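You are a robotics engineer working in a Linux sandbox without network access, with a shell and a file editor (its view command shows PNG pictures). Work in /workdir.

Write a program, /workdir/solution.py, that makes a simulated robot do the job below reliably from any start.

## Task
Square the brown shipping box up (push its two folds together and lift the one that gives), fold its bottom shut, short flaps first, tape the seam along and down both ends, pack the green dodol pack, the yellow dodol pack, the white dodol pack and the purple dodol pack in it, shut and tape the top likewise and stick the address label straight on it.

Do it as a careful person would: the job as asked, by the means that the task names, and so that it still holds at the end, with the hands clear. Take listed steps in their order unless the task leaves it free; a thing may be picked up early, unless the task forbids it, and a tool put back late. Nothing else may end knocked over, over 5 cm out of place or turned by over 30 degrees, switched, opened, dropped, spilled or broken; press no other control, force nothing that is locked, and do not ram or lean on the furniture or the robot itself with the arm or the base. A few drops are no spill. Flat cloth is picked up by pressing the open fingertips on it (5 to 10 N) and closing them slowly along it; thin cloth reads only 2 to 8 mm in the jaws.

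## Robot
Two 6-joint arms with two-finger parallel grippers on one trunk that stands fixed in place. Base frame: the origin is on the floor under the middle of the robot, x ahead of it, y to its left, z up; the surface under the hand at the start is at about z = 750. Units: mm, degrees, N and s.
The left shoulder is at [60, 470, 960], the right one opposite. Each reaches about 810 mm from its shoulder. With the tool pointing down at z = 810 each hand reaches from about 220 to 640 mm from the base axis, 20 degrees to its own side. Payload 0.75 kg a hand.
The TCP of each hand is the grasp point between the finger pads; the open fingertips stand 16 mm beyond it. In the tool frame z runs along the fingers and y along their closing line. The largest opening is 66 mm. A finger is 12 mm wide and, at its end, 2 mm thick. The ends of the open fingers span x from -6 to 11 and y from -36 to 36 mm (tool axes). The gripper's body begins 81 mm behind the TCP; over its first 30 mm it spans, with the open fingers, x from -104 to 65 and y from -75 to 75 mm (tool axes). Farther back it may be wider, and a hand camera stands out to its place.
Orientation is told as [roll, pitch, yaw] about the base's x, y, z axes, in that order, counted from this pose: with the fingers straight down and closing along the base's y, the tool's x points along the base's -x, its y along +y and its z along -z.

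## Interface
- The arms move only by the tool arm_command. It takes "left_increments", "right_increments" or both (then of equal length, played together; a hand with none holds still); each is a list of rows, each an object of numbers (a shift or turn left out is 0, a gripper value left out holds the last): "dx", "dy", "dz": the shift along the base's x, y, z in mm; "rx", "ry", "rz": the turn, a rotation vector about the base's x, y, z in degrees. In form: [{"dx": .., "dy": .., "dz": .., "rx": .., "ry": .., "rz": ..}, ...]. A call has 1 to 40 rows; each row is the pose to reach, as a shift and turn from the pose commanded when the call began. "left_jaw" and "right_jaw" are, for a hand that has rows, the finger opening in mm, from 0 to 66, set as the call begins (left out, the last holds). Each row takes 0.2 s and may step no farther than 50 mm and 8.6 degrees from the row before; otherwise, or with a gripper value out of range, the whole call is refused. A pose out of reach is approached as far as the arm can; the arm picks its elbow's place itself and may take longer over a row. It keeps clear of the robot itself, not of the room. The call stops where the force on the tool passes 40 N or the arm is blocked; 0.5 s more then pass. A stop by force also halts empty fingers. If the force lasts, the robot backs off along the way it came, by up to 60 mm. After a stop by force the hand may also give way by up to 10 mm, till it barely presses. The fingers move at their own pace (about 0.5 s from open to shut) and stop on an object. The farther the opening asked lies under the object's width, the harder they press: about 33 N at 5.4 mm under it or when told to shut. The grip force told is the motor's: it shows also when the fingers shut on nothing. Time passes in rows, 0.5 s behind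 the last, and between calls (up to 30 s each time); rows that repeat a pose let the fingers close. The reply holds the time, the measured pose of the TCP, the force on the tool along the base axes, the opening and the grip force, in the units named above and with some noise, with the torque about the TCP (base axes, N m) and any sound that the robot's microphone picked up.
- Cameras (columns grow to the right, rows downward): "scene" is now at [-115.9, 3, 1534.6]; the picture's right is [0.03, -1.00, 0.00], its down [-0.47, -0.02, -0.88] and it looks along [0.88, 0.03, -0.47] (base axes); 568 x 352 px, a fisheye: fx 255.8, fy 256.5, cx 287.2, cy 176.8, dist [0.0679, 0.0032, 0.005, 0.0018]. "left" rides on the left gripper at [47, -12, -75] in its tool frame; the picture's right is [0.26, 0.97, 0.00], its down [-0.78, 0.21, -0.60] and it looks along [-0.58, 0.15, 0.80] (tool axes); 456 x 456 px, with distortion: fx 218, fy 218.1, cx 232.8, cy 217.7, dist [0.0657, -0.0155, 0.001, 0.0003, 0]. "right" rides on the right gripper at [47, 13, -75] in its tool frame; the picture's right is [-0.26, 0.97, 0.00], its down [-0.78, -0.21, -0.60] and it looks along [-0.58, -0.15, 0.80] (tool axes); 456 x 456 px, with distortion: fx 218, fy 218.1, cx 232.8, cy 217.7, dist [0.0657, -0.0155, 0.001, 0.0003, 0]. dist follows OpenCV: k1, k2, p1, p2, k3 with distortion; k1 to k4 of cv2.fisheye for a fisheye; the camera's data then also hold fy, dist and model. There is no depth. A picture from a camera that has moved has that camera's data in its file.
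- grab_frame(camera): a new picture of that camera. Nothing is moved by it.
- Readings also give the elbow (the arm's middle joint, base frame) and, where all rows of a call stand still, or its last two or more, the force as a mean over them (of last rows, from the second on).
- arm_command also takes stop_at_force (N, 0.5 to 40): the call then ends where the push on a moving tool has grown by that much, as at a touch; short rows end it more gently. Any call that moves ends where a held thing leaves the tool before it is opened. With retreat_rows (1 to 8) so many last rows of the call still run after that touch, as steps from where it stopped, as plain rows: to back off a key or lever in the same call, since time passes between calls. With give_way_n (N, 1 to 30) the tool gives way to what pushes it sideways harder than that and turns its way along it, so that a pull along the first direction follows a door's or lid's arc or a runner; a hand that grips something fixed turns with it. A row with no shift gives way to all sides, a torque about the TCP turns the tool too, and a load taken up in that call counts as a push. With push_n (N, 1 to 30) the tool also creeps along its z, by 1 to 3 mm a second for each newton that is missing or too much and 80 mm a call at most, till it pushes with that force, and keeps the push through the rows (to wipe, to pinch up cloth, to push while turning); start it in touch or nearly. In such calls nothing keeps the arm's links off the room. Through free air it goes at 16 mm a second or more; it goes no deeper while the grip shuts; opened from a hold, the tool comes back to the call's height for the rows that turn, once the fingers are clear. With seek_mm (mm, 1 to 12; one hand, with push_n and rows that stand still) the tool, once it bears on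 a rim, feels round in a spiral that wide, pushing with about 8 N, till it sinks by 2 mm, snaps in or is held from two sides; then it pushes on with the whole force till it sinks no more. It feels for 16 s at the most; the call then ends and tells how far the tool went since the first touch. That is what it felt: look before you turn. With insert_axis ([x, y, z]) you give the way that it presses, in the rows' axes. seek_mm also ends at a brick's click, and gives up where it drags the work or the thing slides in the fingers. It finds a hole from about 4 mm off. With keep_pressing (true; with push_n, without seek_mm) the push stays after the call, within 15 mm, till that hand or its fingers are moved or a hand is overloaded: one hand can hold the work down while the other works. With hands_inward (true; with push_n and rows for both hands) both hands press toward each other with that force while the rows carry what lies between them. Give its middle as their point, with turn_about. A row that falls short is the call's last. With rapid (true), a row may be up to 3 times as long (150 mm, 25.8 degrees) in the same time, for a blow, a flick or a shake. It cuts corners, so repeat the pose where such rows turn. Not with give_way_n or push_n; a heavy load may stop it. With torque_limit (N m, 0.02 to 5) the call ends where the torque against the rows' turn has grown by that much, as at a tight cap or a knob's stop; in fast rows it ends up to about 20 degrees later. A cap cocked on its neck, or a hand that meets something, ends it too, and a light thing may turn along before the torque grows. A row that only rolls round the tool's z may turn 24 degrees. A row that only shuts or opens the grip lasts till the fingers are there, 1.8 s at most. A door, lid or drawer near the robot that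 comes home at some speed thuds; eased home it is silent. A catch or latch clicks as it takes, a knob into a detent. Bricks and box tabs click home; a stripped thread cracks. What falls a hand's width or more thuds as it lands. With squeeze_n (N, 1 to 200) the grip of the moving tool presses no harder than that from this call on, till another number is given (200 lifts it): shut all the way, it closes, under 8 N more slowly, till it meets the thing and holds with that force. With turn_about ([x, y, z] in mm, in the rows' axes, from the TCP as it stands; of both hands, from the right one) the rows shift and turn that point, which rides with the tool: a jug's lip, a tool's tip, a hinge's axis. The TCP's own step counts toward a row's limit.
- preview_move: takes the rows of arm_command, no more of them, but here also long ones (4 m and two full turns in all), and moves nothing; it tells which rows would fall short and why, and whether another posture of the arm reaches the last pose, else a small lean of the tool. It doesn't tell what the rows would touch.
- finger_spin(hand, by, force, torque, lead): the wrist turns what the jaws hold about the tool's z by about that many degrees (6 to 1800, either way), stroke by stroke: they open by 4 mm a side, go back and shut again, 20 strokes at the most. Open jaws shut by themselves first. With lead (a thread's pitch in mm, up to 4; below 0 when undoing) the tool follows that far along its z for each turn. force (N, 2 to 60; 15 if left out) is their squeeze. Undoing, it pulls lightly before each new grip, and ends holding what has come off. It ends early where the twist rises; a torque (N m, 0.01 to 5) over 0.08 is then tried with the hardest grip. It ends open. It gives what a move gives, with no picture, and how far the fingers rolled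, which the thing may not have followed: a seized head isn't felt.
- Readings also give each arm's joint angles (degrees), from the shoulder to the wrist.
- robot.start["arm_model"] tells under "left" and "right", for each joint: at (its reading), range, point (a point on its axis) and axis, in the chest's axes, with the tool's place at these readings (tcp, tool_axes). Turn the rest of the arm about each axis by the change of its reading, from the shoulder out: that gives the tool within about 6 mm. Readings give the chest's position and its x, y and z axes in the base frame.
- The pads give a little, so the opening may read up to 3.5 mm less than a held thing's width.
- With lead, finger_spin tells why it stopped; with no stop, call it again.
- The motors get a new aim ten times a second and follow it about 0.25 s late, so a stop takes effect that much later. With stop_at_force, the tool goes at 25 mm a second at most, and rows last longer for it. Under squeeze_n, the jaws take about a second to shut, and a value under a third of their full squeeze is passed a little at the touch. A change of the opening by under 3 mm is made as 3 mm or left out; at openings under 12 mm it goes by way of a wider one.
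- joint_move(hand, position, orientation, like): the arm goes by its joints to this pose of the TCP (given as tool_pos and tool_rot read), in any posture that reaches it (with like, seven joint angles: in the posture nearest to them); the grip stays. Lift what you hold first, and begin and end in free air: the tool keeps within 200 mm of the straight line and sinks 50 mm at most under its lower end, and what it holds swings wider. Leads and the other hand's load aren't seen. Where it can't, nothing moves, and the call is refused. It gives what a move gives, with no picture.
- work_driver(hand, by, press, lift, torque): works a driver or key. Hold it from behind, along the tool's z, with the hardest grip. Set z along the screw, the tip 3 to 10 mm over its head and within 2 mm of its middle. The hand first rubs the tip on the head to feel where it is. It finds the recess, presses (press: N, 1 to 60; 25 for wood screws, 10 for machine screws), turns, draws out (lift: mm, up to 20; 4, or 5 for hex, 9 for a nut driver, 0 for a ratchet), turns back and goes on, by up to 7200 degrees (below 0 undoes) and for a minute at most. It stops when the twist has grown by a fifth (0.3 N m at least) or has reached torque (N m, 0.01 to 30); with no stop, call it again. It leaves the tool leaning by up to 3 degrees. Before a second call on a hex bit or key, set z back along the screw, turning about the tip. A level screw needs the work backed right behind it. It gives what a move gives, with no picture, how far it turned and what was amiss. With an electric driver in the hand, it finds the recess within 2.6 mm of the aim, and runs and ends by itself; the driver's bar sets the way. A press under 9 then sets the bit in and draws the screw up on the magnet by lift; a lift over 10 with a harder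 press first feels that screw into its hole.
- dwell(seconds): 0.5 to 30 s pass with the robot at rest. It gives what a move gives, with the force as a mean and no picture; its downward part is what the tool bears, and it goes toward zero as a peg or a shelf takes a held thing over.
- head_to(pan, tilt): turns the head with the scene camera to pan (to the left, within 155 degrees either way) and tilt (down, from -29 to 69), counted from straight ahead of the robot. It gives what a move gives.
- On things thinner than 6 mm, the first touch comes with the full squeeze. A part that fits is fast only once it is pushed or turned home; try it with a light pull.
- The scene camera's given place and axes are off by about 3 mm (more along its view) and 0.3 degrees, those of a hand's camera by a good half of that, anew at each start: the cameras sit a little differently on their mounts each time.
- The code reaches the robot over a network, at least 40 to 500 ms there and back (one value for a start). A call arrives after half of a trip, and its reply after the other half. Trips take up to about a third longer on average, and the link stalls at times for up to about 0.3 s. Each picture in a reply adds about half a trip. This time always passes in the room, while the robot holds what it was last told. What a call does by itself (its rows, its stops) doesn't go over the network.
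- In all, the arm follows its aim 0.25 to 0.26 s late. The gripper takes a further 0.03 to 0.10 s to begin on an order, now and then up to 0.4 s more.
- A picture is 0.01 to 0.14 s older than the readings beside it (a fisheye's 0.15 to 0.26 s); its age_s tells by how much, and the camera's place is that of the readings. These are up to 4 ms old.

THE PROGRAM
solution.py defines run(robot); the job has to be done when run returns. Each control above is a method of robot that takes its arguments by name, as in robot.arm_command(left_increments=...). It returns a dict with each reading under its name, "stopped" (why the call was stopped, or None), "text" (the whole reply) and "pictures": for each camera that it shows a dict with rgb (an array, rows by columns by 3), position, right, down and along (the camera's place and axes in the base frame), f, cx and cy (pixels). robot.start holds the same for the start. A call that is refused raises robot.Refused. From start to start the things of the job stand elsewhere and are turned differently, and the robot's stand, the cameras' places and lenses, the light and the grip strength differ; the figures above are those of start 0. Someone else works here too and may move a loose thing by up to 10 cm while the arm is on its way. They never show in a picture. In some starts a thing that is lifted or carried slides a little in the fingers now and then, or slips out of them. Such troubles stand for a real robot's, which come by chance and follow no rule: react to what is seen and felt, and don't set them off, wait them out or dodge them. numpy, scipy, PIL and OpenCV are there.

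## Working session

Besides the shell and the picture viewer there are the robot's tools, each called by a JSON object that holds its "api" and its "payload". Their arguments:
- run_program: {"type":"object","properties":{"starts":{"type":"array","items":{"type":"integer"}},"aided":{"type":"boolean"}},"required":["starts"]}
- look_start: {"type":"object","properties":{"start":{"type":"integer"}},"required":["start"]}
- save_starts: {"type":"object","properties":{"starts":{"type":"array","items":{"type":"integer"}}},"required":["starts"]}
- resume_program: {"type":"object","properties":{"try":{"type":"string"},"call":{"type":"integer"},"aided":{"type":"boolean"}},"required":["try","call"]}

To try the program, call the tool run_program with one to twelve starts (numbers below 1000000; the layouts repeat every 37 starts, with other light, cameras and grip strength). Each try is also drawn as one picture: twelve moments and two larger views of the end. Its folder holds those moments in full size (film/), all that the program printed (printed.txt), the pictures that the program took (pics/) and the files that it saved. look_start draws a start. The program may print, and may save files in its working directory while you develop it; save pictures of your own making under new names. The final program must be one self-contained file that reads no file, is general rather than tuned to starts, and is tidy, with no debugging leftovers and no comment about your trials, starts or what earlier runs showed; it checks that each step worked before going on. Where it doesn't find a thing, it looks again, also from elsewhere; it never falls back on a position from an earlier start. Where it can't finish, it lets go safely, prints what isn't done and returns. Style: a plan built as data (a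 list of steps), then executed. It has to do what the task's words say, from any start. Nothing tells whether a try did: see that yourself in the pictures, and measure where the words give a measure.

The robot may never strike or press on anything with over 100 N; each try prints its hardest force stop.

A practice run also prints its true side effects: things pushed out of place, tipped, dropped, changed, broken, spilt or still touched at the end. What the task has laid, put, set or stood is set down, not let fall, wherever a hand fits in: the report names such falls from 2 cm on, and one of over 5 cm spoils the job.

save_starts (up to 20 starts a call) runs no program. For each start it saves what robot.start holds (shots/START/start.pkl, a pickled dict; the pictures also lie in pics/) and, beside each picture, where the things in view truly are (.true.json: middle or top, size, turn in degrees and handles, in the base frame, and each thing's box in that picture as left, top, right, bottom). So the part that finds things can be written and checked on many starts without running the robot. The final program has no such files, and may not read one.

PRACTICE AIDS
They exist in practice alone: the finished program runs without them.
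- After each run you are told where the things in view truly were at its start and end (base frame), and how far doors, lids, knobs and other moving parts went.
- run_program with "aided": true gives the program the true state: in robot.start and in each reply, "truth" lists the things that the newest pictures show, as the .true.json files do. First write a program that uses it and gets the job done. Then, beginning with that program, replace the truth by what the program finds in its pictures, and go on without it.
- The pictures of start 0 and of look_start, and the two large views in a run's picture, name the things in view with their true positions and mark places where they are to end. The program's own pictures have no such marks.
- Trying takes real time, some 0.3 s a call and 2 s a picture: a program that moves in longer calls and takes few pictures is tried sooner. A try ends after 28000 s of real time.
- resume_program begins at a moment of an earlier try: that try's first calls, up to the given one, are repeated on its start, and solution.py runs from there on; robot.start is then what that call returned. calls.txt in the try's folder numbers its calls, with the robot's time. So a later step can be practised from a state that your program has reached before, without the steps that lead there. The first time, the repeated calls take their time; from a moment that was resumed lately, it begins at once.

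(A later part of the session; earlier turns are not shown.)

View /workdir/v/a.png

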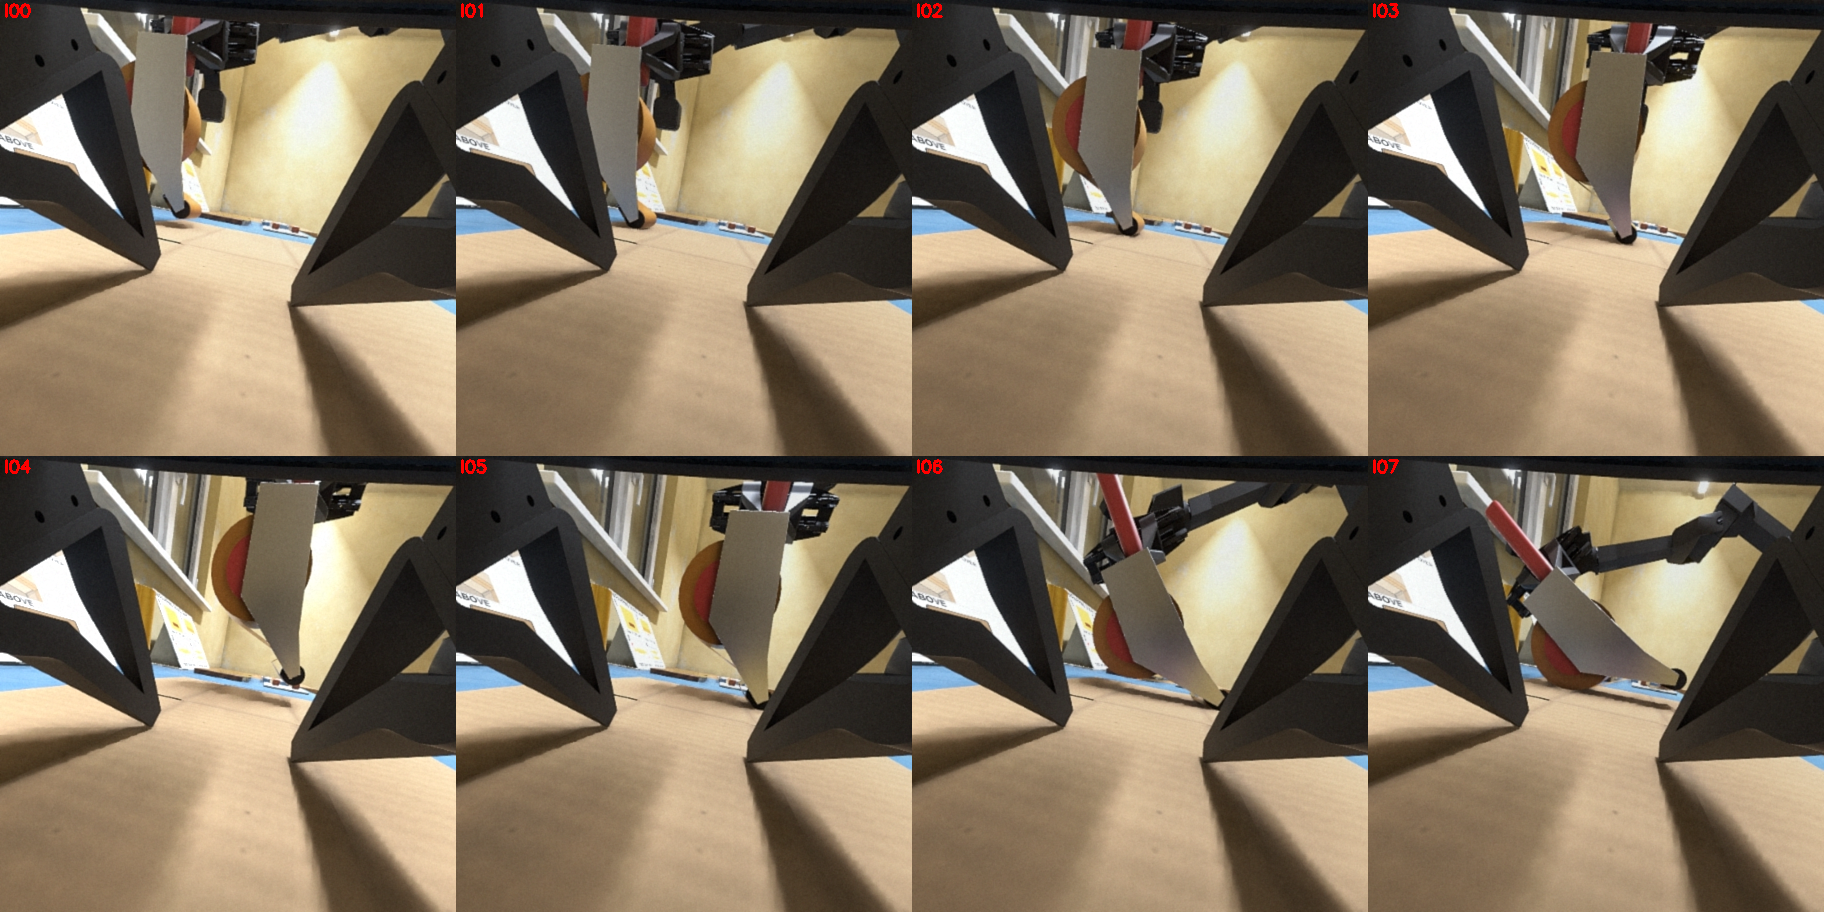

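```bash
cd /workdir && ls -la . src exp runs && cat src/base.py
```

```text
.:
total 76
drwxr-xr-x 10 agent agent  4096 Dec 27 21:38 .
drwxr-xr-x 22 root  root   4096 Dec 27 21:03 ..
drwxr-xr-x  2 agent agent  4096 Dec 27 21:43 __pycache__
-rw-r--r--  1 agent agent  2019 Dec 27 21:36 dev.py
drwxr-xr-x  2 agent agent  4096 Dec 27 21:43 exp
-rwxr-xr-x  1 agent agent   144 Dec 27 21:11 mk.sh
-rwxr-xr-x  1 agent agent  1039 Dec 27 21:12 mont.py
drwxr-xr-x  2 agent agent  4096 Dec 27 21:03 pics
drwxr-xr-x 10 agent agent  4096 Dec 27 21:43 runs
drwxr-xr-x 39 agent agent  4096 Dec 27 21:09 shots
-rw-r--r--  1 agent agent 19965 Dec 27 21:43 solution.py
drwxr-xr-x  2 agent agent  4096 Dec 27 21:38 src
drwxr-xr-x  3 agent agent  4096 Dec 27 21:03 start0
drwxr-xr-x  2 agent agent  4096 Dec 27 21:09 v

exp:
total 44
drwxr-xr-x  2 agent agent 4096 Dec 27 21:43 .
drwxr-xr-x 10 agent agent 4096 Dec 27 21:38 ..
-rw-r--r--  1 agent agent 3104 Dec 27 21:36 cal.py
-rw-r--r--  1 agent agent 1214 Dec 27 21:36 cal2.py
-rw-r--r--  1 agent agent 1799 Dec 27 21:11 e1.py
-rw-r--r--  1 agent agent 1252 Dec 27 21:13 e2.py
-rw-r--r--  1 agent agent 2781 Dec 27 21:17 e3.py
-rw-r--r--  1 agent agent 1546 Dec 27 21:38 e4.py
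-rw-r--r--  1 agent agent 1539 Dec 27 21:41 e5.py
-rw-r--r--  1 agent agent 2012 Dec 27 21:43 e6.py
-rw-r--r--  1 agent agent 2001 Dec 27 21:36 fit_lag.py

runs:
total 40
drwxr-xr-x 10 agent agent 4096 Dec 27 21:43 .
drwxr-xr-x 10 agent agent 4096 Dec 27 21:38 ..
drwxr-xr-x  3 agent agent 4096 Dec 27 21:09 003_start3
drwxr-xr-x  4 agent agent 4096 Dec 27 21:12 004_start3
drwxr-xr-x  4 agent agent 4096 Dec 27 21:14 005_start3
drwxr-xr-x  4 agent agent 4096 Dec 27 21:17 006_start26
drwxr-xr-x  4 agent agent 4096 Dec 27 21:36 007_start26
drwxr-xr-x  4 agent agent 4096 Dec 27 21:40 008_start26
drwxr-xr-x  4 agent agent 4096 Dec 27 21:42 009_start26
drwxr-xr-x  4 agent agent 4096 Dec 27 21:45 010_start26

src:
total 40
drwxr-xr-x  2 agent agent 4096 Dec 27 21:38 .
drwxr-xr-x 10 agent agent 4096 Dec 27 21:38 ..
-rw-r--r--  1 agent agent 8277 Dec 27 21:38 arms.py
-rw-r--r--  1 agent agent 4090 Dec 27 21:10 base.py
-rw-r--r--  1 agent agent 2500 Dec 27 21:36 boxmodel.py
-rw-r--r--  1 agent agent 2519 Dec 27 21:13 cam.py
-rw-r--r--  1 agent agent 3067 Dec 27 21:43 debug.py
-rw-r--r--  1 agent agent 3993 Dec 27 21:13 motion0.py
import math
import time

import cv2
import numpy as np
from scipy.optimize import least_squares
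from scipy.spatial.transform import Rotation

# ---------------------------------------------------------------- geometry

UP = np.array([0.0, 0.0, 1.0])
TOOL_DOWN = np.diag([-1.0, 1.0, -1.0])
SIDE = {"left": 1.0, "right": -1.0}
OTHER = {"left": "right", "right": "left"}


def vec(*v):
    return np.array(v, float)


def unit(v):
    v = np.asarray(v, float)
    return v / np.linalg.norm(v)


def rot(axis, degrees):
    return Rotation.from_rotvec(unit(axis) * math.radians(degrees)).as_matrix()


def rotvec(R):
    return np.degrees(Rotation.from_matrix(R).as_rotvec())


def from_rotvec(v):
    return Rotation.from_rotvec(np.radians(v)).as_matrix()


def pose(R=None, p=None):
    T = np.eye(4)
    if R is not None:
        T[:3, :3] = R
    if p is not None:
        T[:3, 3] = p
    return T


def inv(T):
    return pose(T[:3, :3].T, -T[:3, :3].T @ T[:3, 3])


def apply(T, points):
    return np.asarray(points, float) @ T[:3, :3].T + T[:3, 3]


def shifted(T, d):
    return pose(T[:3, :3], T[:3, 3] + np.asarray(d, float))


def tool_axes(along, closing):
    """Axes of a tool whose fingers point `along` and close as nearly as can be along `closing`."""
    z = unit(along)
    y = unit(np.asarray(closing, float) - z * np.dot(closing, z))
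    return np.column_stack([np.cross(y, z), y, z])


def blend(A, B, t):
    R = from_rotvec(t * rotvec(B[:3, :3] @ A[:3, :3].T)) @ A[:3, :3]
    return pose(R, A[:3, 3] + t * (B[:3, 3] - A[:3, 3]))


def gap(A, B):
    """Distance (mm) and angle (degrees) between two poses."""
    return np.linalg.norm(A[:3, 3] - B[:3, 3]), np.linalg.norm(rotvec(B[:3, :3] @ A[:3, :3].T))


def wrap(degrees, period=360.0):
    return (degrees + period / 2) % period - period / 2


# ---------------------------------------------------------------- arm kinematics

UPPER_ARM, UPPER_ARM_BEND, FOREARM, HAND_LENGTH = 305.9, 11.31, 300.0, 199.8
JOINT_LOW = vec(-175, -104, 2, -175, -105, -175)
JOINT_HIGH = vec(175, 70, 178, 175, 126, 175)
Y_AXIS = vec(0, 1, 0)


def shoulder(hand):
    return vec(60, 470 * SIDE[hand], 960)


def forward(hand, q):
    """Tool pose, elbow and wrist for six joint angles."""
    s = -SIDE[hand]
    R = rot(UP, s * q[0])
    elbow = shoulder(hand) + R @ rot(Y_AXIS, q[1] + UPPER_ARM_BEND) @ (UP * UPPER_ARM)
    R = R @ rot(Y_AXIS, q[1] + q[2])
    wrist = elbow + R[:, 2] * FOREARM
    R = R @ rot(UP, s * q[3]) @ rot(Y_AXIS, q[4]) @ rot(UP, s * q[5])
    return pose(R, wrist + R[:, 2] * HAND_LENGTH), elbow, wrist


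def postures(hand, T):
    """Both wrist postures for a tool pose, within the joints' ranges or not; none if it is too far."""
    s = -SIDE[hand]
    w = T[:3, 3] - T[:3, 2] * HAND_LENGTH - shoulder(hand)
    d = np.linalg.norm(w)
    if not 60 < d < UPPER_ARM + FOREARM - 0.5:
        return []
    swing = math.degrees(math.atan2(w[1], w[0]))
    lift = math.degrees(math.acos((UPPER_ARM ** 2 + d * d - FOREARM ** 2) / (2 * UPPER_ARM * d)))
    bend = 180 - math.degrees(math.acos((UPPER_ARM ** 2 + FOREARM ** 2 - d * d) / (2 * UPPER_ARM * FOREARM)))
    q1 = math.degrees(math.acos(w[2] / d)) - lift - UPPER_ARM_BEND
    q2 = bend + UPPER_ARM_BEND
    M = (rot(UP, swing) @ rot(Y_AXIS, q1 + q2)).T @ T[:3, :3]
    a = math.degrees(math.atan2(M[1, 2], M[0, 2]))
    b = math.degrees(math.acos(np.clip(M[2, 2], -1, 1)))
    c = math.degrees(math.atan2(M[2, 1], -M[2, 0]))
    return [vec(s * swing, q1, q2, s * a, b, s * c),
            vec(s * swing, q1, q2, s * wrap(a + 180), -b, s * wrap(c + 180))]


def joint_margin(q):
    return float(min((q - JOINT_LOW).min(), (JOINT_HIGH - q).min()))


def read_pose(reply, hand):
    R = Rotation.from_euler("xyz", reply[hand + "_tool_rot"], degrees=True).as_matrix() @ TOOL_DOWN
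    return pose(R, reply[hand + "_tool_pos"])


def read_joints(reply, hand):
    return np.delete(np.array(reply[hand + "_joint angles"], float), 2)


def euler(T):
    return [float(a) for a in Rotation.from_matrix(T[:3, :3] @ TOOL_DOWN.T).as_euler("xyz", degrees=True)]
```

```bash
cd /workdir && cat src/arms.py src/debug.py src/cam.py src/boxmodel.py && cat exp/e6.py
```

```text
# ---------------------------------------------------------------- moving soft arms accurately

SAG = vec(0, 0.19, 0.10, 0.7, 0.4, 0)
FRICTION = vec(0.19, 0.62, 0.25, 0.24, 0.33, 0.30)
FRICTION_PER_LOAD = vec(0, 0.07, 0.11, 0, 0, 0)
HOME_POSTURE = vec(0, 0, 90, 0, 90, 0)
ROW_KEYS = ("dx", "dy", "dz", "rx", "ry", "rz")


class Failed(Exception):
    """A step did not work."""


def gravity_torques(hand, q, load):
    """What each joint bears, in N m; `load` is a held mass (kg) and its middle in the tool's frame."""
    T, elbow, wrist = forward(hand, q)
    s, base = -SIDE[hand], shoulder(hand)
    pitch = rot(UP, s * q[0])[:, 1]
    forearm = unit(wrist - elbow)
    axes = np.array([UP, pitch, pitch, s * forearm, rot(forearm, s * q[3]) @ pitch, s * T[:3, 2]])
    origins = np.array([base, base, elbow, wrist, wrist, wrist])
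    torques = np.zeros(6)
    for mass, middle, joints in ((0.8, base + 0.75 * (elbow - base), 2), (0.75, elbow + 0.55 * (wrist - elbow), 3),
                                 (0.9, apply(T, (-8, 0, -120)), 6), (load[0], apply(T, load[1]), 6)):
        moments = np.cross((middle - origins[:joints]) / 1000, -9.81 * mass * UP)
        torques[:joints] += (axes[:joints] * moments).sum(1)
    return torques


def nearest_posture(hand, T, like):
    found = postures(hand, T)
    return min(found, key=lambda q: np.abs(wrap(q - like))[3:].sum()) if found else None


def in_range(q, margin=3.0):
    return q is not None and joint_margin(q) > margin and q[2] > 24


class Arm:
    """One arm: its calibration, what it was last told and the joint angles it truly has."""

    def __init__(self, hand, reply):
        self.hand = hand
        self.offsets = np.zeros(6)
        self.mount = np.eye(4)
        self.load = (0.0, np.zeros(3))
        self.lean = np.zeros(6)
        self.bias = np.zeros(6)
        self.read(reply)
        self.told, self.aim_q = self.read_T, self.q

    def read(self, reply):
        self.read_T = read_pose(reply, self.hand)
        joints = read_joints(reply, self.hand)
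        solved = nearest_posture(self.hand, self.read_T, joints)
        self.read_q = solved if solved is not None and np.abs(solved - joints).max() < 1.5 else joints
        self.opening = reply[self.hand + "_gripper_width"]
        self.force = np.array(reply[self.hand + "_wrist_force"])

    @property
    def q(self):
        return self.read_q + self.offsets

    @property
    def T(self):
        return forward(self.hand, self.q)[0]

    @property
    def aim(self):
        return forward(self.hand, self.aim_q)[0]

    def solve(self, poses):
        """Joint angles along a path, or None where the arm cannot follow it."""
        path, q = [], self.aim_q
        for T in poses:
            nxt = nearest_posture(self.hand, T, q)
            if not in_range(nxt, 1.5) or np.abs(nxt - q).max() > 70:
                return None
            path.append(nxt)
            q = nxt
        return path

    def order(self, q):
        """The pose to tell the robot so that the joints come to rest at q, sag and friction allowed for."""
        self.lean = np.clip(self.lean + 2.5 * (q - self.aim_q), -1, 1)
        self.aim_q = q
        return self.told_for(q)

    def told_for(self, q):
        torques = gravity_torques(self.hand, q, self.load)
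        told = q - self.offsets - SAG * torques + self.lean * (FRICTION + FRICTION_PER_LOAD * np.abs(torques)) + self.bias
        told = np.clip(told, JOINT_LOW + 0.5, JOINT_HIGH - 0.5)
        told[2] = max(told[2], 19.0)
        return forward(self.hand, told)[0]


def spaced(starts, paths, step, turn):
    """The paths of one or two hands cut into rows that keep in step with each other."""
    rows, at = {h: [] for h in paths}, dict(starts)
    for i in range(max(map(len, paths.values()))):
        to = {h: p[min(i, len(p) - 1)] for h, p in paths.items()}
        n = max(1, math.ceil(max(max(np.divide(gap(at[h], to[h]), (step, turn))) for h in paths)))
        for h in paths:
            rows[h] += [blend(at[h], to[h], (k + 1) / n) for k in range(n)]
        at = to
    return rows


class Body:
    """Both arms and the cameras, in true coordinates."""

    def __init__(self, robot):
        self.robot = robot
        self.reply = robot.start
        self.arms = {h: Arm(h, robot.start) for h in SIDE}
        self.scene_fix = np.eye(4)

    def __getitem__(self, hand):
        return self.arms[hand]

    def call(self, name, **arguments):
        self.reply = getattr(self.robot, name)(**arguments)
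        for arm in self.arms.values():
            arm.read(self.reply)
        return self.reply["stopped"]

    def send(self, told, jaws=None, **options):
        """Plays told poses; after a stop, takes the place where the arms are as their aim."""
        rows = spaced({h: self[h].told for h in told}, told, 48, 8.3)
        for k in range(0, len(next(iter(rows.values()))), 40):
            arguments = dict(options)
            for hand, poses in rows.items():
                A = self[hand].told
                arguments[hand + "_increments"] = [
                    dict(zip(ROW_KEYS, map(float, np.r_[B[:3, 3] - A[:3, 3], rotvec(B[:3, :3] @ A[:3, :3].T)])))
                    for B in poses[k:k + 40]]
                self[hand].told = poses[k:k + 40][-1]
                if jaws and hand in jaws:
                    arguments[hand + "_jaw"] = float(jaws[hand])
            stopped = self.call("arm_command", **arguments)
            if stopped:
                print("stopped:", stopped)
                for hand in rows:
                    self.swing(hand, self[hand].T, self[hand].q)
                return stopped
        return None

    def go(self, paths, jaws=None, step=36.0, turn=7.0, hold=0, **options):
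        """Moves one or both hands along straight lines through the given poses."""
        rows = spaced({h: self[h].aim for h in paths}, paths, step, turn)
        solved = {h: self[h].solve(poses) for h, poses in rows.items()}
        for hand, path in solved.items():
            if path is None:
                raise Failed(f"the {hand} hand cannot follow a path to {paths[hand][-1][:3, 3].round()}")
        told = {h: [self[h].order(q) for q in path + path[-1:] * hold] for h, path in solved.items()}
        return self.send(told, jaws, **options)

    def move(self, hand, *poses, jaw=None, **options):
        return self.go({hand: list(poses)}, None if jaw is None else {hand: jaw}, **options)

    def grip(self, hand, opening, **options):
        return self.send({hand: [self[hand].told] * 2}, {hand: opening}, **options)

    def swing(self, hand, T, like=HOME_POSTURE):
        """Goes by the joints; this also makes the told pose known exactly."""
        arm = self[hand]
        q = nearest_posture(hand, T, like)
        arm.lean, arm.aim_q = np.clip(q - arm.q, -1, 1), q
        arm.told = arm.told_for(q)
        return self.call("joint_move", hand=hand, position=[float(x) for x in arm.told[:3, 3]],
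                         orientation=euler(arm.told), like=[float(x) for x in np.insert(q, 2, 0)])

    def settle(self, *hands, within=1.5, tries=4):
        """Takes out what error remains in free air."""
        for _ in range(tries):
            told = {}
            for hand in hands:
                arm = self[hand]
                distance, angle = gap(arm.T, arm.aim)
                if distance > within or angle > 0.5 * within:
                    error = arm.aim_q - arm.q
                    error[np.abs(error) < 0.06] = 0
                    back = error * arm.lean < 0
                    arm.bias = np.clip(arm.bias + np.where(back, 0.6, 1.0) * error, -4, 4)
                    arm.lean = np.clip(arm.lean + 4.0 * error, -1, 1)
                    told[hand] = [arm.told_for(arm.aim_q)]
            if not told:
                return
            self.send(told)

    def look(self, camera):
        reply = self.robot.grab_frame(camera=camera)
        view = View(reply["pictures"][camera])
        if camera in SIDE:
            arm = self[camera]
            view.in_tool, view.read_q = inv(arm.read_T) @ view.T, arm.read_q
            view.T = arm.T @ arm.mount @ view.in_tool
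        else:
            view.T = self.scene_fix @ view.T
        view.reply = reply
        return view

import pickle, json, os
np.set_printoptions(precision=1, suppress=True, linewidth=200)
KNOWN = {26: {"left": vec(-.13, .14, -.58, 1.04, .21, 1.6), "right": vec(-.75, -.7, .62, 2.43, -.74, -.73)}}

def truth(r):
    return {x["name"].replace("brown shipping box", "box"): x for x in r.get("truth", [])}

def snap(b, cam, name=None):
    v = b.look(cam)
    if name:
        with open(name + ".pkl", "wb") as f:
            pickle.dump(dict(v.reply, readings={k: x for k, x in b.reply.items() if k not in ("pictures", "truth")}, camT=v.T, tools={h: b[h].T for h in SIDE}), f)
        cv2.imwrite(name + ".png", v.rgb[:, :, ::-1])
    return v

def show(b, tag, *hands):
    for h in hands or SIDE:
        a = b[h]
        print(tag, h[0], "t%.0f" % b.reply["time_s"], a.T[:3, 3], "e", a.T[:3, 3] - a.aim[:3, 3], "%.1f" % gap(a.T, a.aim)[1], "F", a.force.round(), "w", a.opening)

def down(p, yaw=0, tilt=0, az=None):
    """tool down, turned by yaw, leaning so that it points toward azimuth az"""
    az = yaw if az is None else az
    return pose(rot(rot(UP, az) @ vec(0, -1, 0), tilt) @ rot(UP, yaw) @ TOOL_DOWN if tilt else rot(UP, yaw) @ TOOL_DOWN, p)

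def boxtruth(r, tag=""):
    t = truth(r)
    s = tag
    if "box" in t: s += " box %s yaw %s tilt %s" % (t["box"]["centre"], t["box"]["yaw"], t["box"]["tilt"])
    for k, x in t.items():
        if k.startswith("box ") and "now" in x: s += " %s=%d" % ("".join(w[0] for w in k.split()[1:]), x["now"])
    print(s)

def begin(robot, start=26, sync=True):
    b = Body(robot)
    for h in SIDE:
        b[h].offsets = KNOWN[start][h]
        b[h].aim_q = b[h].q
        if sync: b.swing(h, b[h].T, b[h].q)
    return b

def guntruth(r, tag=""):
    t = truth(r)
    print(tag, [(k, {a: v for a, v in x.items() if a not in ("name", "box")}) for k, x in t.items() if "tape" in k])

def aim_cam(h, campos, target, up=UP, below=20):
    """tool pose whose camera stands at campos and sees target `below` degrees from the middle, away from the fingers"""
    Rc = Rotation.from_matrix(CAM_AXES[h]).as_matrix()
    z = unit(np.asarray(target, float) - campos)
    y = unit(up - z * np.dot(up, z))
    C = np.column_stack([np.cross(y, z), y, z]) @ rot(vec(1, 0, 0), -below)
    R = C @ Rc.T
    return pose(R, np.asarray(campos, float) - R @ CAM_AT[h])
CAM_AT = {"left": vec(47, -12, -75), "right": vec(47, 13, -75)}
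CAM_AXES = {"left": np.array([[0.26, 0.97, 0.0], [-0.78, 0.21, -0.6], [-0.58, 0.15, 0.8]]).T, "right": np.array([[-0.26, 0.97, 0.0], [-0.78, -0.21, -0.6], [-0.58, -0.15, 0.8]]).T}

ROLLER = vec(141, -50, 0)
def gun_in_hand(b, H0, r):
    x = truth(r)["red tape gun"]; T = b["right"].T
    def make(p): return pose(from_rotvec((p[4], p[0], p[5])), (p[1], p[2], p[3])) @ H0
    def res(p):
        G = T @ make(p)
        return np.r_[G[:3, 3] - x["centre"], apply(G, (-93.6, -18, 0)) - x["handles"][0], (math.degrees(math.acos(G[2, 2])) - x["tilt"]), p[4] * 0.7, p[5] * 0.3, p[1:4] * 0.02]
    f = least_squares(res, np.zeros(6)); print("in hand", f.x, "%.1f" % np.abs(f.fun).max())
    return make(f.x)

# ---------------------------------------------------------------- cameras

class View:
    """A picture with the lens and the pose (camera to base) it was taken with."""

    def __init__(self, picture):
        self.rgb = np.asarray(picture["rgb"])
        axes = np.column_stack([picture["right"], picture["down"], picture["along"]])
        self.T = pose(Rotation.from_matrix(axes).as_matrix(), picture["position"])
        self.f = vec(picture["f"], picture.get("fy", picture["f"]))
        self.c = vec(picture["cx"], picture["cy"])
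        self.dist = np.asarray(picture["dist"], float)
        self.fisheye = picture["model"] == "fisheye"

    def pixels(self, points):
        """Where points of the camera's own frame show; far outside the picture if behind it."""
        P = np.asarray(points, float)
        x, y, z = P[..., 0], P[..., 1], P[..., 2]
        k = self.dist
        if self.fisheye:
            r = np.hypot(x, y) + 1e-9
            t = np.arctan2(r, z)
            s = t * (1 + k[0] * t ** 2 + k[1] * t ** 4 + k[2] * t ** 6 + k[3] * t ** 8) / r
            u, v = x * s, y * s
        else:
            z = np.maximum(z, 1e-3)
            x, y = x / z, y / z
            r2 = np.minimum(x * x + y * y, 3.0)
            s = 1 + k[0] * r2 + k[1] * r2 ** 2 + k[4] * r2 ** 3
            u = x * s + 2 * k[2] * x * y + k[3] * (r2 + 2 * x * x)
            v = y * s + k[2] * (r2 + 2 * y * y) + 2 * k[3] * x * y
        return np.stack([u, v], -1) * self.f + self.c

    def project(self, points):
        return self.pixels(apply(inv(self.T), points))

    def rays(self, pixels):
        """Unit directions, in the base frame, that these pixels look along."""
        px = np.asarray(pixels, float)
        K = np.array([[self.f[0], 0, self.c[0]], [0, self.f[1], self.c[1]], [0, 0, 1]])
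        undistort = cv2.fisheye.undistortPoints if self.fisheye else cv2.undistortPoints
        xy = undistort(px.reshape(-1, 1, 2), K, self.dist).reshape(-1, 2)
        d = np.c_[xy, np.ones(len(xy))] @ self.T[:3, :3].T
        return (d / np.linalg.norm(d, axis=1, keepdims=True)).reshape(px.shape[:-1] + (3,))

    def on_level(self, pixels, z):
        d = self.rays(pixels)
        return self.T[:3, 3] + d * ((z - self.T[2, 3]) / d[..., 2:3])

    def sample(self, points, image=None):
        """The picture's values at a grid of points."""
        px = self.project(points).astype(np.float32)
        return cv2.remap(self.rgb if image is None else image, px[..., 0], px[..., 1], cv2.INTER_LINEAR)


# ---------------------------------------------------------------- the box as twelve hinged plates

TABLE_Z = 750.0
LENGTH, WIDTH, BOARD, FLAP, SLOT = 220.0, 160.0, 3.5, 81.0, 3.0
HALF_HEIGHT = (48.0, 44.0, 48.0, 44.0)
BOTTOM, TOP = 0, 1


def box_plates(square, flaps):
    """Middles, axes and half sizes of the four walls and eight flaps in the box's own frame.

    x runs along the long walls and z toward the top. `square` is 90 when squared up; flaps[end][wall]
    is 0 for a flap in line with its wall and 90 for a shut one. Walls 0 and 2 are the long ones.
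    """
    a = math.radians(square)
    across = vec(-math.cos(a), math.sin(a), 0)
    outward = vec(math.sin(a), math.cos(a), 0)
    x, y = vec(1, 0, 0), vec(0, 1, 0)
    middle = np.array([-across * WIDTH / 2, -x * LENGTH / 2, across * WIDTH / 2, x * LENGTH / 2])
    normal = np.array([-y, -outward, y, outward])
    along = np.array([x, across, x, across])
    middle = middle + normal * BOARD / 2
    height = np.array(HALF_HEIGHT)
    half = vec(LENGTH, WIDTH, LENGTH, WIDTH) / 2
    up = np.tile(UP, (4, 1))
    middles, axes = [middle], [np.stack([along, up, normal], -1)]
    sizes = [np.c_[half, height, np.full(4, BOARD / 2)]]
    for end, sign in ((BOTTOM, -1), (TOP, 1)):
        t = np.radians(flaps[end])[:, None]
        out = sign * up * np.cos(t) - normal * np.sin(t)
        middles.append(middle + sign * up * height[:, None] + out * FLAP / 2)
        axes.append(np.stack([along, out, normal * np.cos(t) + sign * up * np.sin(t)], -1))
        sizes.append(np.c_[half - SLOT, np.full(4, FLAP / 2), np.full(4, BOARD / 2)])
    return np.concatenate(middles), np.concatenate(axes), np.concatenate(sizes)


class Box:
    def __init__(self, T, square=90.0, flaps=None):
        self.T, self.square = T, square
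        self.flaps = np.zeros((2, 4)) if flaps is None else np.array(flaps, float)

    def plates(self):
        middles, axes, sizes = box_plates(self.square, self.flaps)
        return apply(self.T, middles), self.T[:3, :3] @ axes, sizes


def hits(plates, origin, rays):
    """Distance along each ray to each plate; infinite where it misses."""
    middles, axes, sizes = plates
    o = np.einsum("pi,pij->pj", origin - middles, axes)
    d = np.einsum("ni,pij->npj", rays, axes)
    d = np.where(np.abs(d) < 1e-9, 1e-9, d)
    a, b = (-sizes - o) / d, (sizes - o) / d
    near, far = np.minimum(a, b).max(-1), np.maximum(a, b).min(-1)
    return np.where((near <= far) & (near > 0), near, np.inf)


def run(robot):
    b = begin(robot)
    b.call("head_to", pan=-20, tilt=50)
    G = pose(rot(UP, 10), (459, -498, 779))
    grasp = G @ down((-44, -18, -4), 0, 30)
    b.move("right", shifted(grasp, (0, 0, 80)), jaw=50); b.move("right", grasp, step=15); b.settle("right"); show(b, "g", "right")
    b.grip("right", 0)
    b["right"].load = (0.4, vec(-60, 0, 30))
    H = inv(grasp) @ G
    b.move("right", shifted(grasp, (0, 0, 60)), step=10)
    H = gun_in_hand(b, H, snap(b, "scene", "s0").reply)
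    def at(p, tilt=0):
        R = rot(Y_AXIS, -tilt) @ np.column_stack([(0, 0, -1), (1, 0, 0), (0, -1, 0)])
        return pose(R, vec(*p) - R @ ROLLER) @ inv(H)
    y = -260
    b.move("right", shifted(grasp, (0, 0, 200)), at((530, y, 820)), turn=5); b.settle("right")
    H = gun_in_hand(b, H, snap(b, "scene", "s1").reply)
    hold = down((440, -70, 772), -90, 45)
    b.move("left", shifted(hold, (0, 0, 100)), shifted(hold, (0, 0, -8))); show(b, "hold", "left")
    k = [0]
    def step(tag, *poses, **kw):
        b.move("right", *poses, step=8, turn=3, hold=2, **kw)
        Gt = b["right"].T @ H
        print(tag, "roller", apply(Gt, ROLLER), "F", b["right"].force, b.reply["right_torque"], "w", b["right"].opening, [l for l in b.reply["text"].split("\n") if "sound" in l or "hear" in l])
        v = snap(b, "left", "l%02d" % k[0]); k[0] += 1
        t = truth(v.reply)
        print("   ", [(n, x) for n, x in t.items() if "tape" in n and "gun" not in n], t.get("box back wall", {}).get("centre"))
        if "red tape gun" in t: gun_in_hand(b, H, v.reply)
    step("above", at((530, y, 790)))
    step("touch", at((530, y, 770)))
    step("roll", at((480, y, 770)))
    step("roll", at((430, y, 770)))
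    snap(b, "scene", "s2")
    step("lift", at((400, y, 800)))
    step("back", at((380, y, 770)))
    step("tilt30", at((380, y, 770), -30))
    step("tilt50", at((380, y, 770), -50))
    step("tilt60", at((380, y, 770), -60))
    step("away", at((350, y, 830), -60))
    snap(b, "scene", "s3")
```

```bash
cd /workdir && ls runs/010_start26 runs/010_start26/film && cat runs/010_start26/printed.txt | cut -c1-250 | head -60; cat mont.py dev.py; python3 mont.py v/a.png 1 3 runs/010_start26/s2.png:150,80,450,280
```

```text
runs/010_start26:
calls.txt
film
film.png
l00.pkl
l00.png
l01.pkl
l01.png
l02.pkl
l02.png
l03.pkl
l03.png
l04.pkl
l04.png
l05.pkl
l05.png
l06.pkl
l06.png
l07.pkl
l07.png
pics
printed.txt
s0.pkl
s0.png
s1.pkl
s1.png
s2.pkl
s2.png
solution.py

runs/010_start26/film:
00_0s.png
01_7s.png
02_13s.png
03_18s.png
04_25s.png
05_29s.png
06_36s.png
07_42s.png
08_46s.png
09_51s.png
10_59s.png
11_60s.png
g r t14 [ 420.5 -523.9  776.3] e [ 1.7 -0.5  1.3] 0.3 F [ 4. -0. -6.] w 49.9
in hand [ 7.4 -0.8 -2.2  0.7  0.1  0.2] 0.3
in hand [-0.4 -4.2  1.4 -1.   0.2  0.2] 0.4
hold l t34 [443.5 -72.  777.9] e [ 3.5 -2.  13.9] 1.2 F [-11.  13.  11.] w 66.0
above roller [ 529.3 -260.4  787.2] F [ 3.4 -0.3  0.1] [-0.06, 0.3, 0.22] w 21.7 []
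    [] [443.0, -262.0, 761.0]
in hand [-0.1  0.4  0.1  0.1 -0.1  0.4] 0.3
touch roller [ 529.8 -256.4  774.7] F [6.  0.3 6.2] [-0.18, 0.49, 0.25] w 21.7 []
    [] [444.0, -262.0, 761.0]
in hand [-0.4  0.8 -0.4  0.1  0.  -0.2] 0.2
roll roller [ 483.5 -258.2  774.3] F [ 9.7  1.3 -4.1] [0.05, -0.03, -0.27] w 21.7 []
    [] [444.0, -262.0, 761.0]
in hand [-1.3  0.8  0.1 -0.2 -0.  -0. ] 0.2
roll roller [ 432.9 -258.8  773.9] F [12.4  1.  -1.6] [0.02, 0.26, 0.22] w 21.7 []
    [] [444.0, -263.0, 761.0]
in hand [-0.9  1.2  0.1 -0.6  0.2  0.4] 0.3
lift roller [ 398.  -261.1  797.9] F [11.9  2.9 -6.4] [0.02, -0.08, -0.24] w 21.7 []
    [] [444.0, -263.0, 761.0]
in hand [-0.9  2.   0.2 -0.4  0.   0.5] 0.4
back roller [ 380.5 -258.2  773.3] F [11.   0.4 -2.2] [-0.03, 0.4, 0.24] w 21.7 []
    [] [444.0, -263.0, 761.0]
in hand [-1.1  2.1  0.3 -0.7 -0.   0.2] 0.3
tilt30 roller [ 379.5 -258.8  774.2] F [-14.7  -0.8   0.3] [0.09, 0.16, -0.29] w 22.0 []
    [] [444.0, -263.0, 761.0]
in hand [-0.8  0.7  1.6  0.3 -0.   0.7] 0.2
tilt50 roller [ 385.8 -252.8  795.1] F [-15.8  -2.2  14.7] [-0.04, 0.56, -0.19] w 22.0 []
    [] [444.0, -263.0, 761.0]
in hand [-2.   0.2  1.6  0.9  0.1  1. ] 0.3
Traceback (most recent call last):
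  File "solution.py", line 500, in run
    step("tilt60", at((380, y, 770), -60))
    ~~~~^^^^^^^^^^^^^^^^^^^^^^^^^^^^^^^^^^
  File "solution.py", line 484, in step
    b.move("right", *poses, step=8, turn=3, hold=2, **kw)
    ~~~~~~^^^^^^^^^^^^^^^^^^^^^^^^^^^^^^^^^^^^^^^^^^^^^^^
  File "solution.py", line 353, in move
    return self.go({hand: list(poses)}, None if jaw is None else {hand: jaw}, **options)
           ~~~~~~~^^^^^^^^^^^^^^^^^^^^^^^^^^^^^^^^^^^^^^^^^^^^^^^^^^^^^^^^^^^^^^^^^^^^^^
  File "solution.py", line 348, in go
    raise Failed(f"the {hand} hand cannot follow a path to {paths[hand][-1][:3, 3].round()}")
<run_path>.Failed: the right hand cannot follow a path to [ 560. -253.  836.]
#!/usr/bin/env python3
# usage: mont.py out.png cols scale files...   (wrist pictures named r*/l* or *_left/_right are turned 180 deg if -f)
import sys,cv2,numpy as np,os
a=sys.argv[1:]
flip='-f' in a
if flip: a.remove('-f')
out,cols,scale=a[0],int(a[1]),float(a[2])
ims=[]
for f in a[3:]:
    crop=None
    if ':' in f: f,c=f.split(':'); crop=list(map(int,c.split(',')))
    im=cv2.imread(f)
    if im is None: print('missing',f); continue
    if flip and im.shape[0]==456: im=im[::-1,::-1]
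    if crop: im=im[crop[1]:crop[3],crop[0]:crop[2]]
    im=cv2.resize(np.ascontiguousarray(im),None,fx=scale,fy=scale,interpolation=cv2.INTER_CUBIC if scale>1 else cv2.INTER_AREA)
    cv2.putText(im,os.path.basename(f)[:-4],(4,16),0,0.55,(0,0,255),2)
    ims.append(im)
H=max(i.shape[0] for i in ims);W=max(i.shape[1] for i in ims)
ims=[cv2.copyMakeBorder(i,0,H-i.shape[0],0,W-i.shape[1],0) for i in ims]
while len(ims)%cols: ims.append(np.zeros_like(ims[0]))
cv2.imwrite(out,np.vstack([np.hstack(ims[i:i+cols]) for i in range(0,len(ims),cols)]))
import pickle, json, os, sys, glob
exec(open('/workdir/src/base.py').read()); exec(open('/workdir/src/cam.py').read())
np.set_printoptions(precision=1, suppress=True, linewidth=200)
def load(f):
    r=pickle.load(open(f,"rb")); r=dict(r.get("readings",{}),**r)
    v=View(list(r['pictures'].values())[0]); v.reply=r
    v.truth={x["name"].replace("brown shipping box", "box"): x for x in r.get("truth", [])}
    return v
def topview(v,z,x0,x1,y0,y1,res=0.5,grid=20,T=None):
    xs=np.arange(x1,x0,-res); ys=np.arange(y1,y0,-res)
    P=np.stack(np.broadcast_arrays(xs[:,None],ys[None,:],z),-1).astype(float)
    if T is not None: P=apply(T,P)
    im=v.sample(P)[:,:,::-1].copy()
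    if grid:
        o=im.copy()
        for x in np.arange(np.ceil(x0/grid)*grid,x1,grid):
            r=int(round((x1-x)/res)); cv2.line(o,(0,r),(im.shape[1],r),(0,255,0),1); cv2.putText(im,'%d'%x,(0,r),0,0.4,(0,255,255),1)
        for y in np.arange(np.ceil(y0/grid)*grid,y1,grid):
            c=int(round((y1-y)/res)); cv2.line(o,(c,0),(c,im.shape[0]),(0,255,0),1); cv2.putText(im,'%d'%y,(c,12),0,0.4,(0,255,255),1)
        im=cv2.addWeighted(im,0.75,o,0.25,0)
    return im
exec(open('/workdir/src/boxmodel.py').read())
def draw_plates(v,plates,im=None,s=2,col=(0,255,0)):
    if im is None: im=cv2.resize(v.rgb[:,:,::-1],None,fx=s,fy=s,interpolation=cv2.INTER_CUBIC)
    M,A,S=plates
    for m,a,z in zip(M,A,S):
        c=[m+a@(z*[i,j,1]) for i,j in((-1,-1),(1,-1),(1,1),(-1,1),(-1,-1))]
        P=np.concatenate([np.linspace(c[i],c[i+1],30) for i in range(4)])
        d=P-v.T[:3,3]; L=np.linalg.norm(d,axis=1)
        vis=hits(plates,v.T[:3,3],d/L[:,None]).min(1)>L-8
        for p in v.project(P[vis]):
            if abs(p).max()<3000: cv2.circle(im,tuple(np.round((p+0.5)*s-0.5).astype(int).tolist()),0 if s<2 else 1,col,-1)
    return im
def flat_box(x,y,yaw):
    R=rot(UP,yaw+90)@np.column_stack([(0,1,0),(0,0,1),(1,0,0)])
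    a=math.radians(2)
    return Box(pose(R,vec(x,y,753.5)+R@vec(-80*math.cos(a),80*math.sin(a),0)),2)
```

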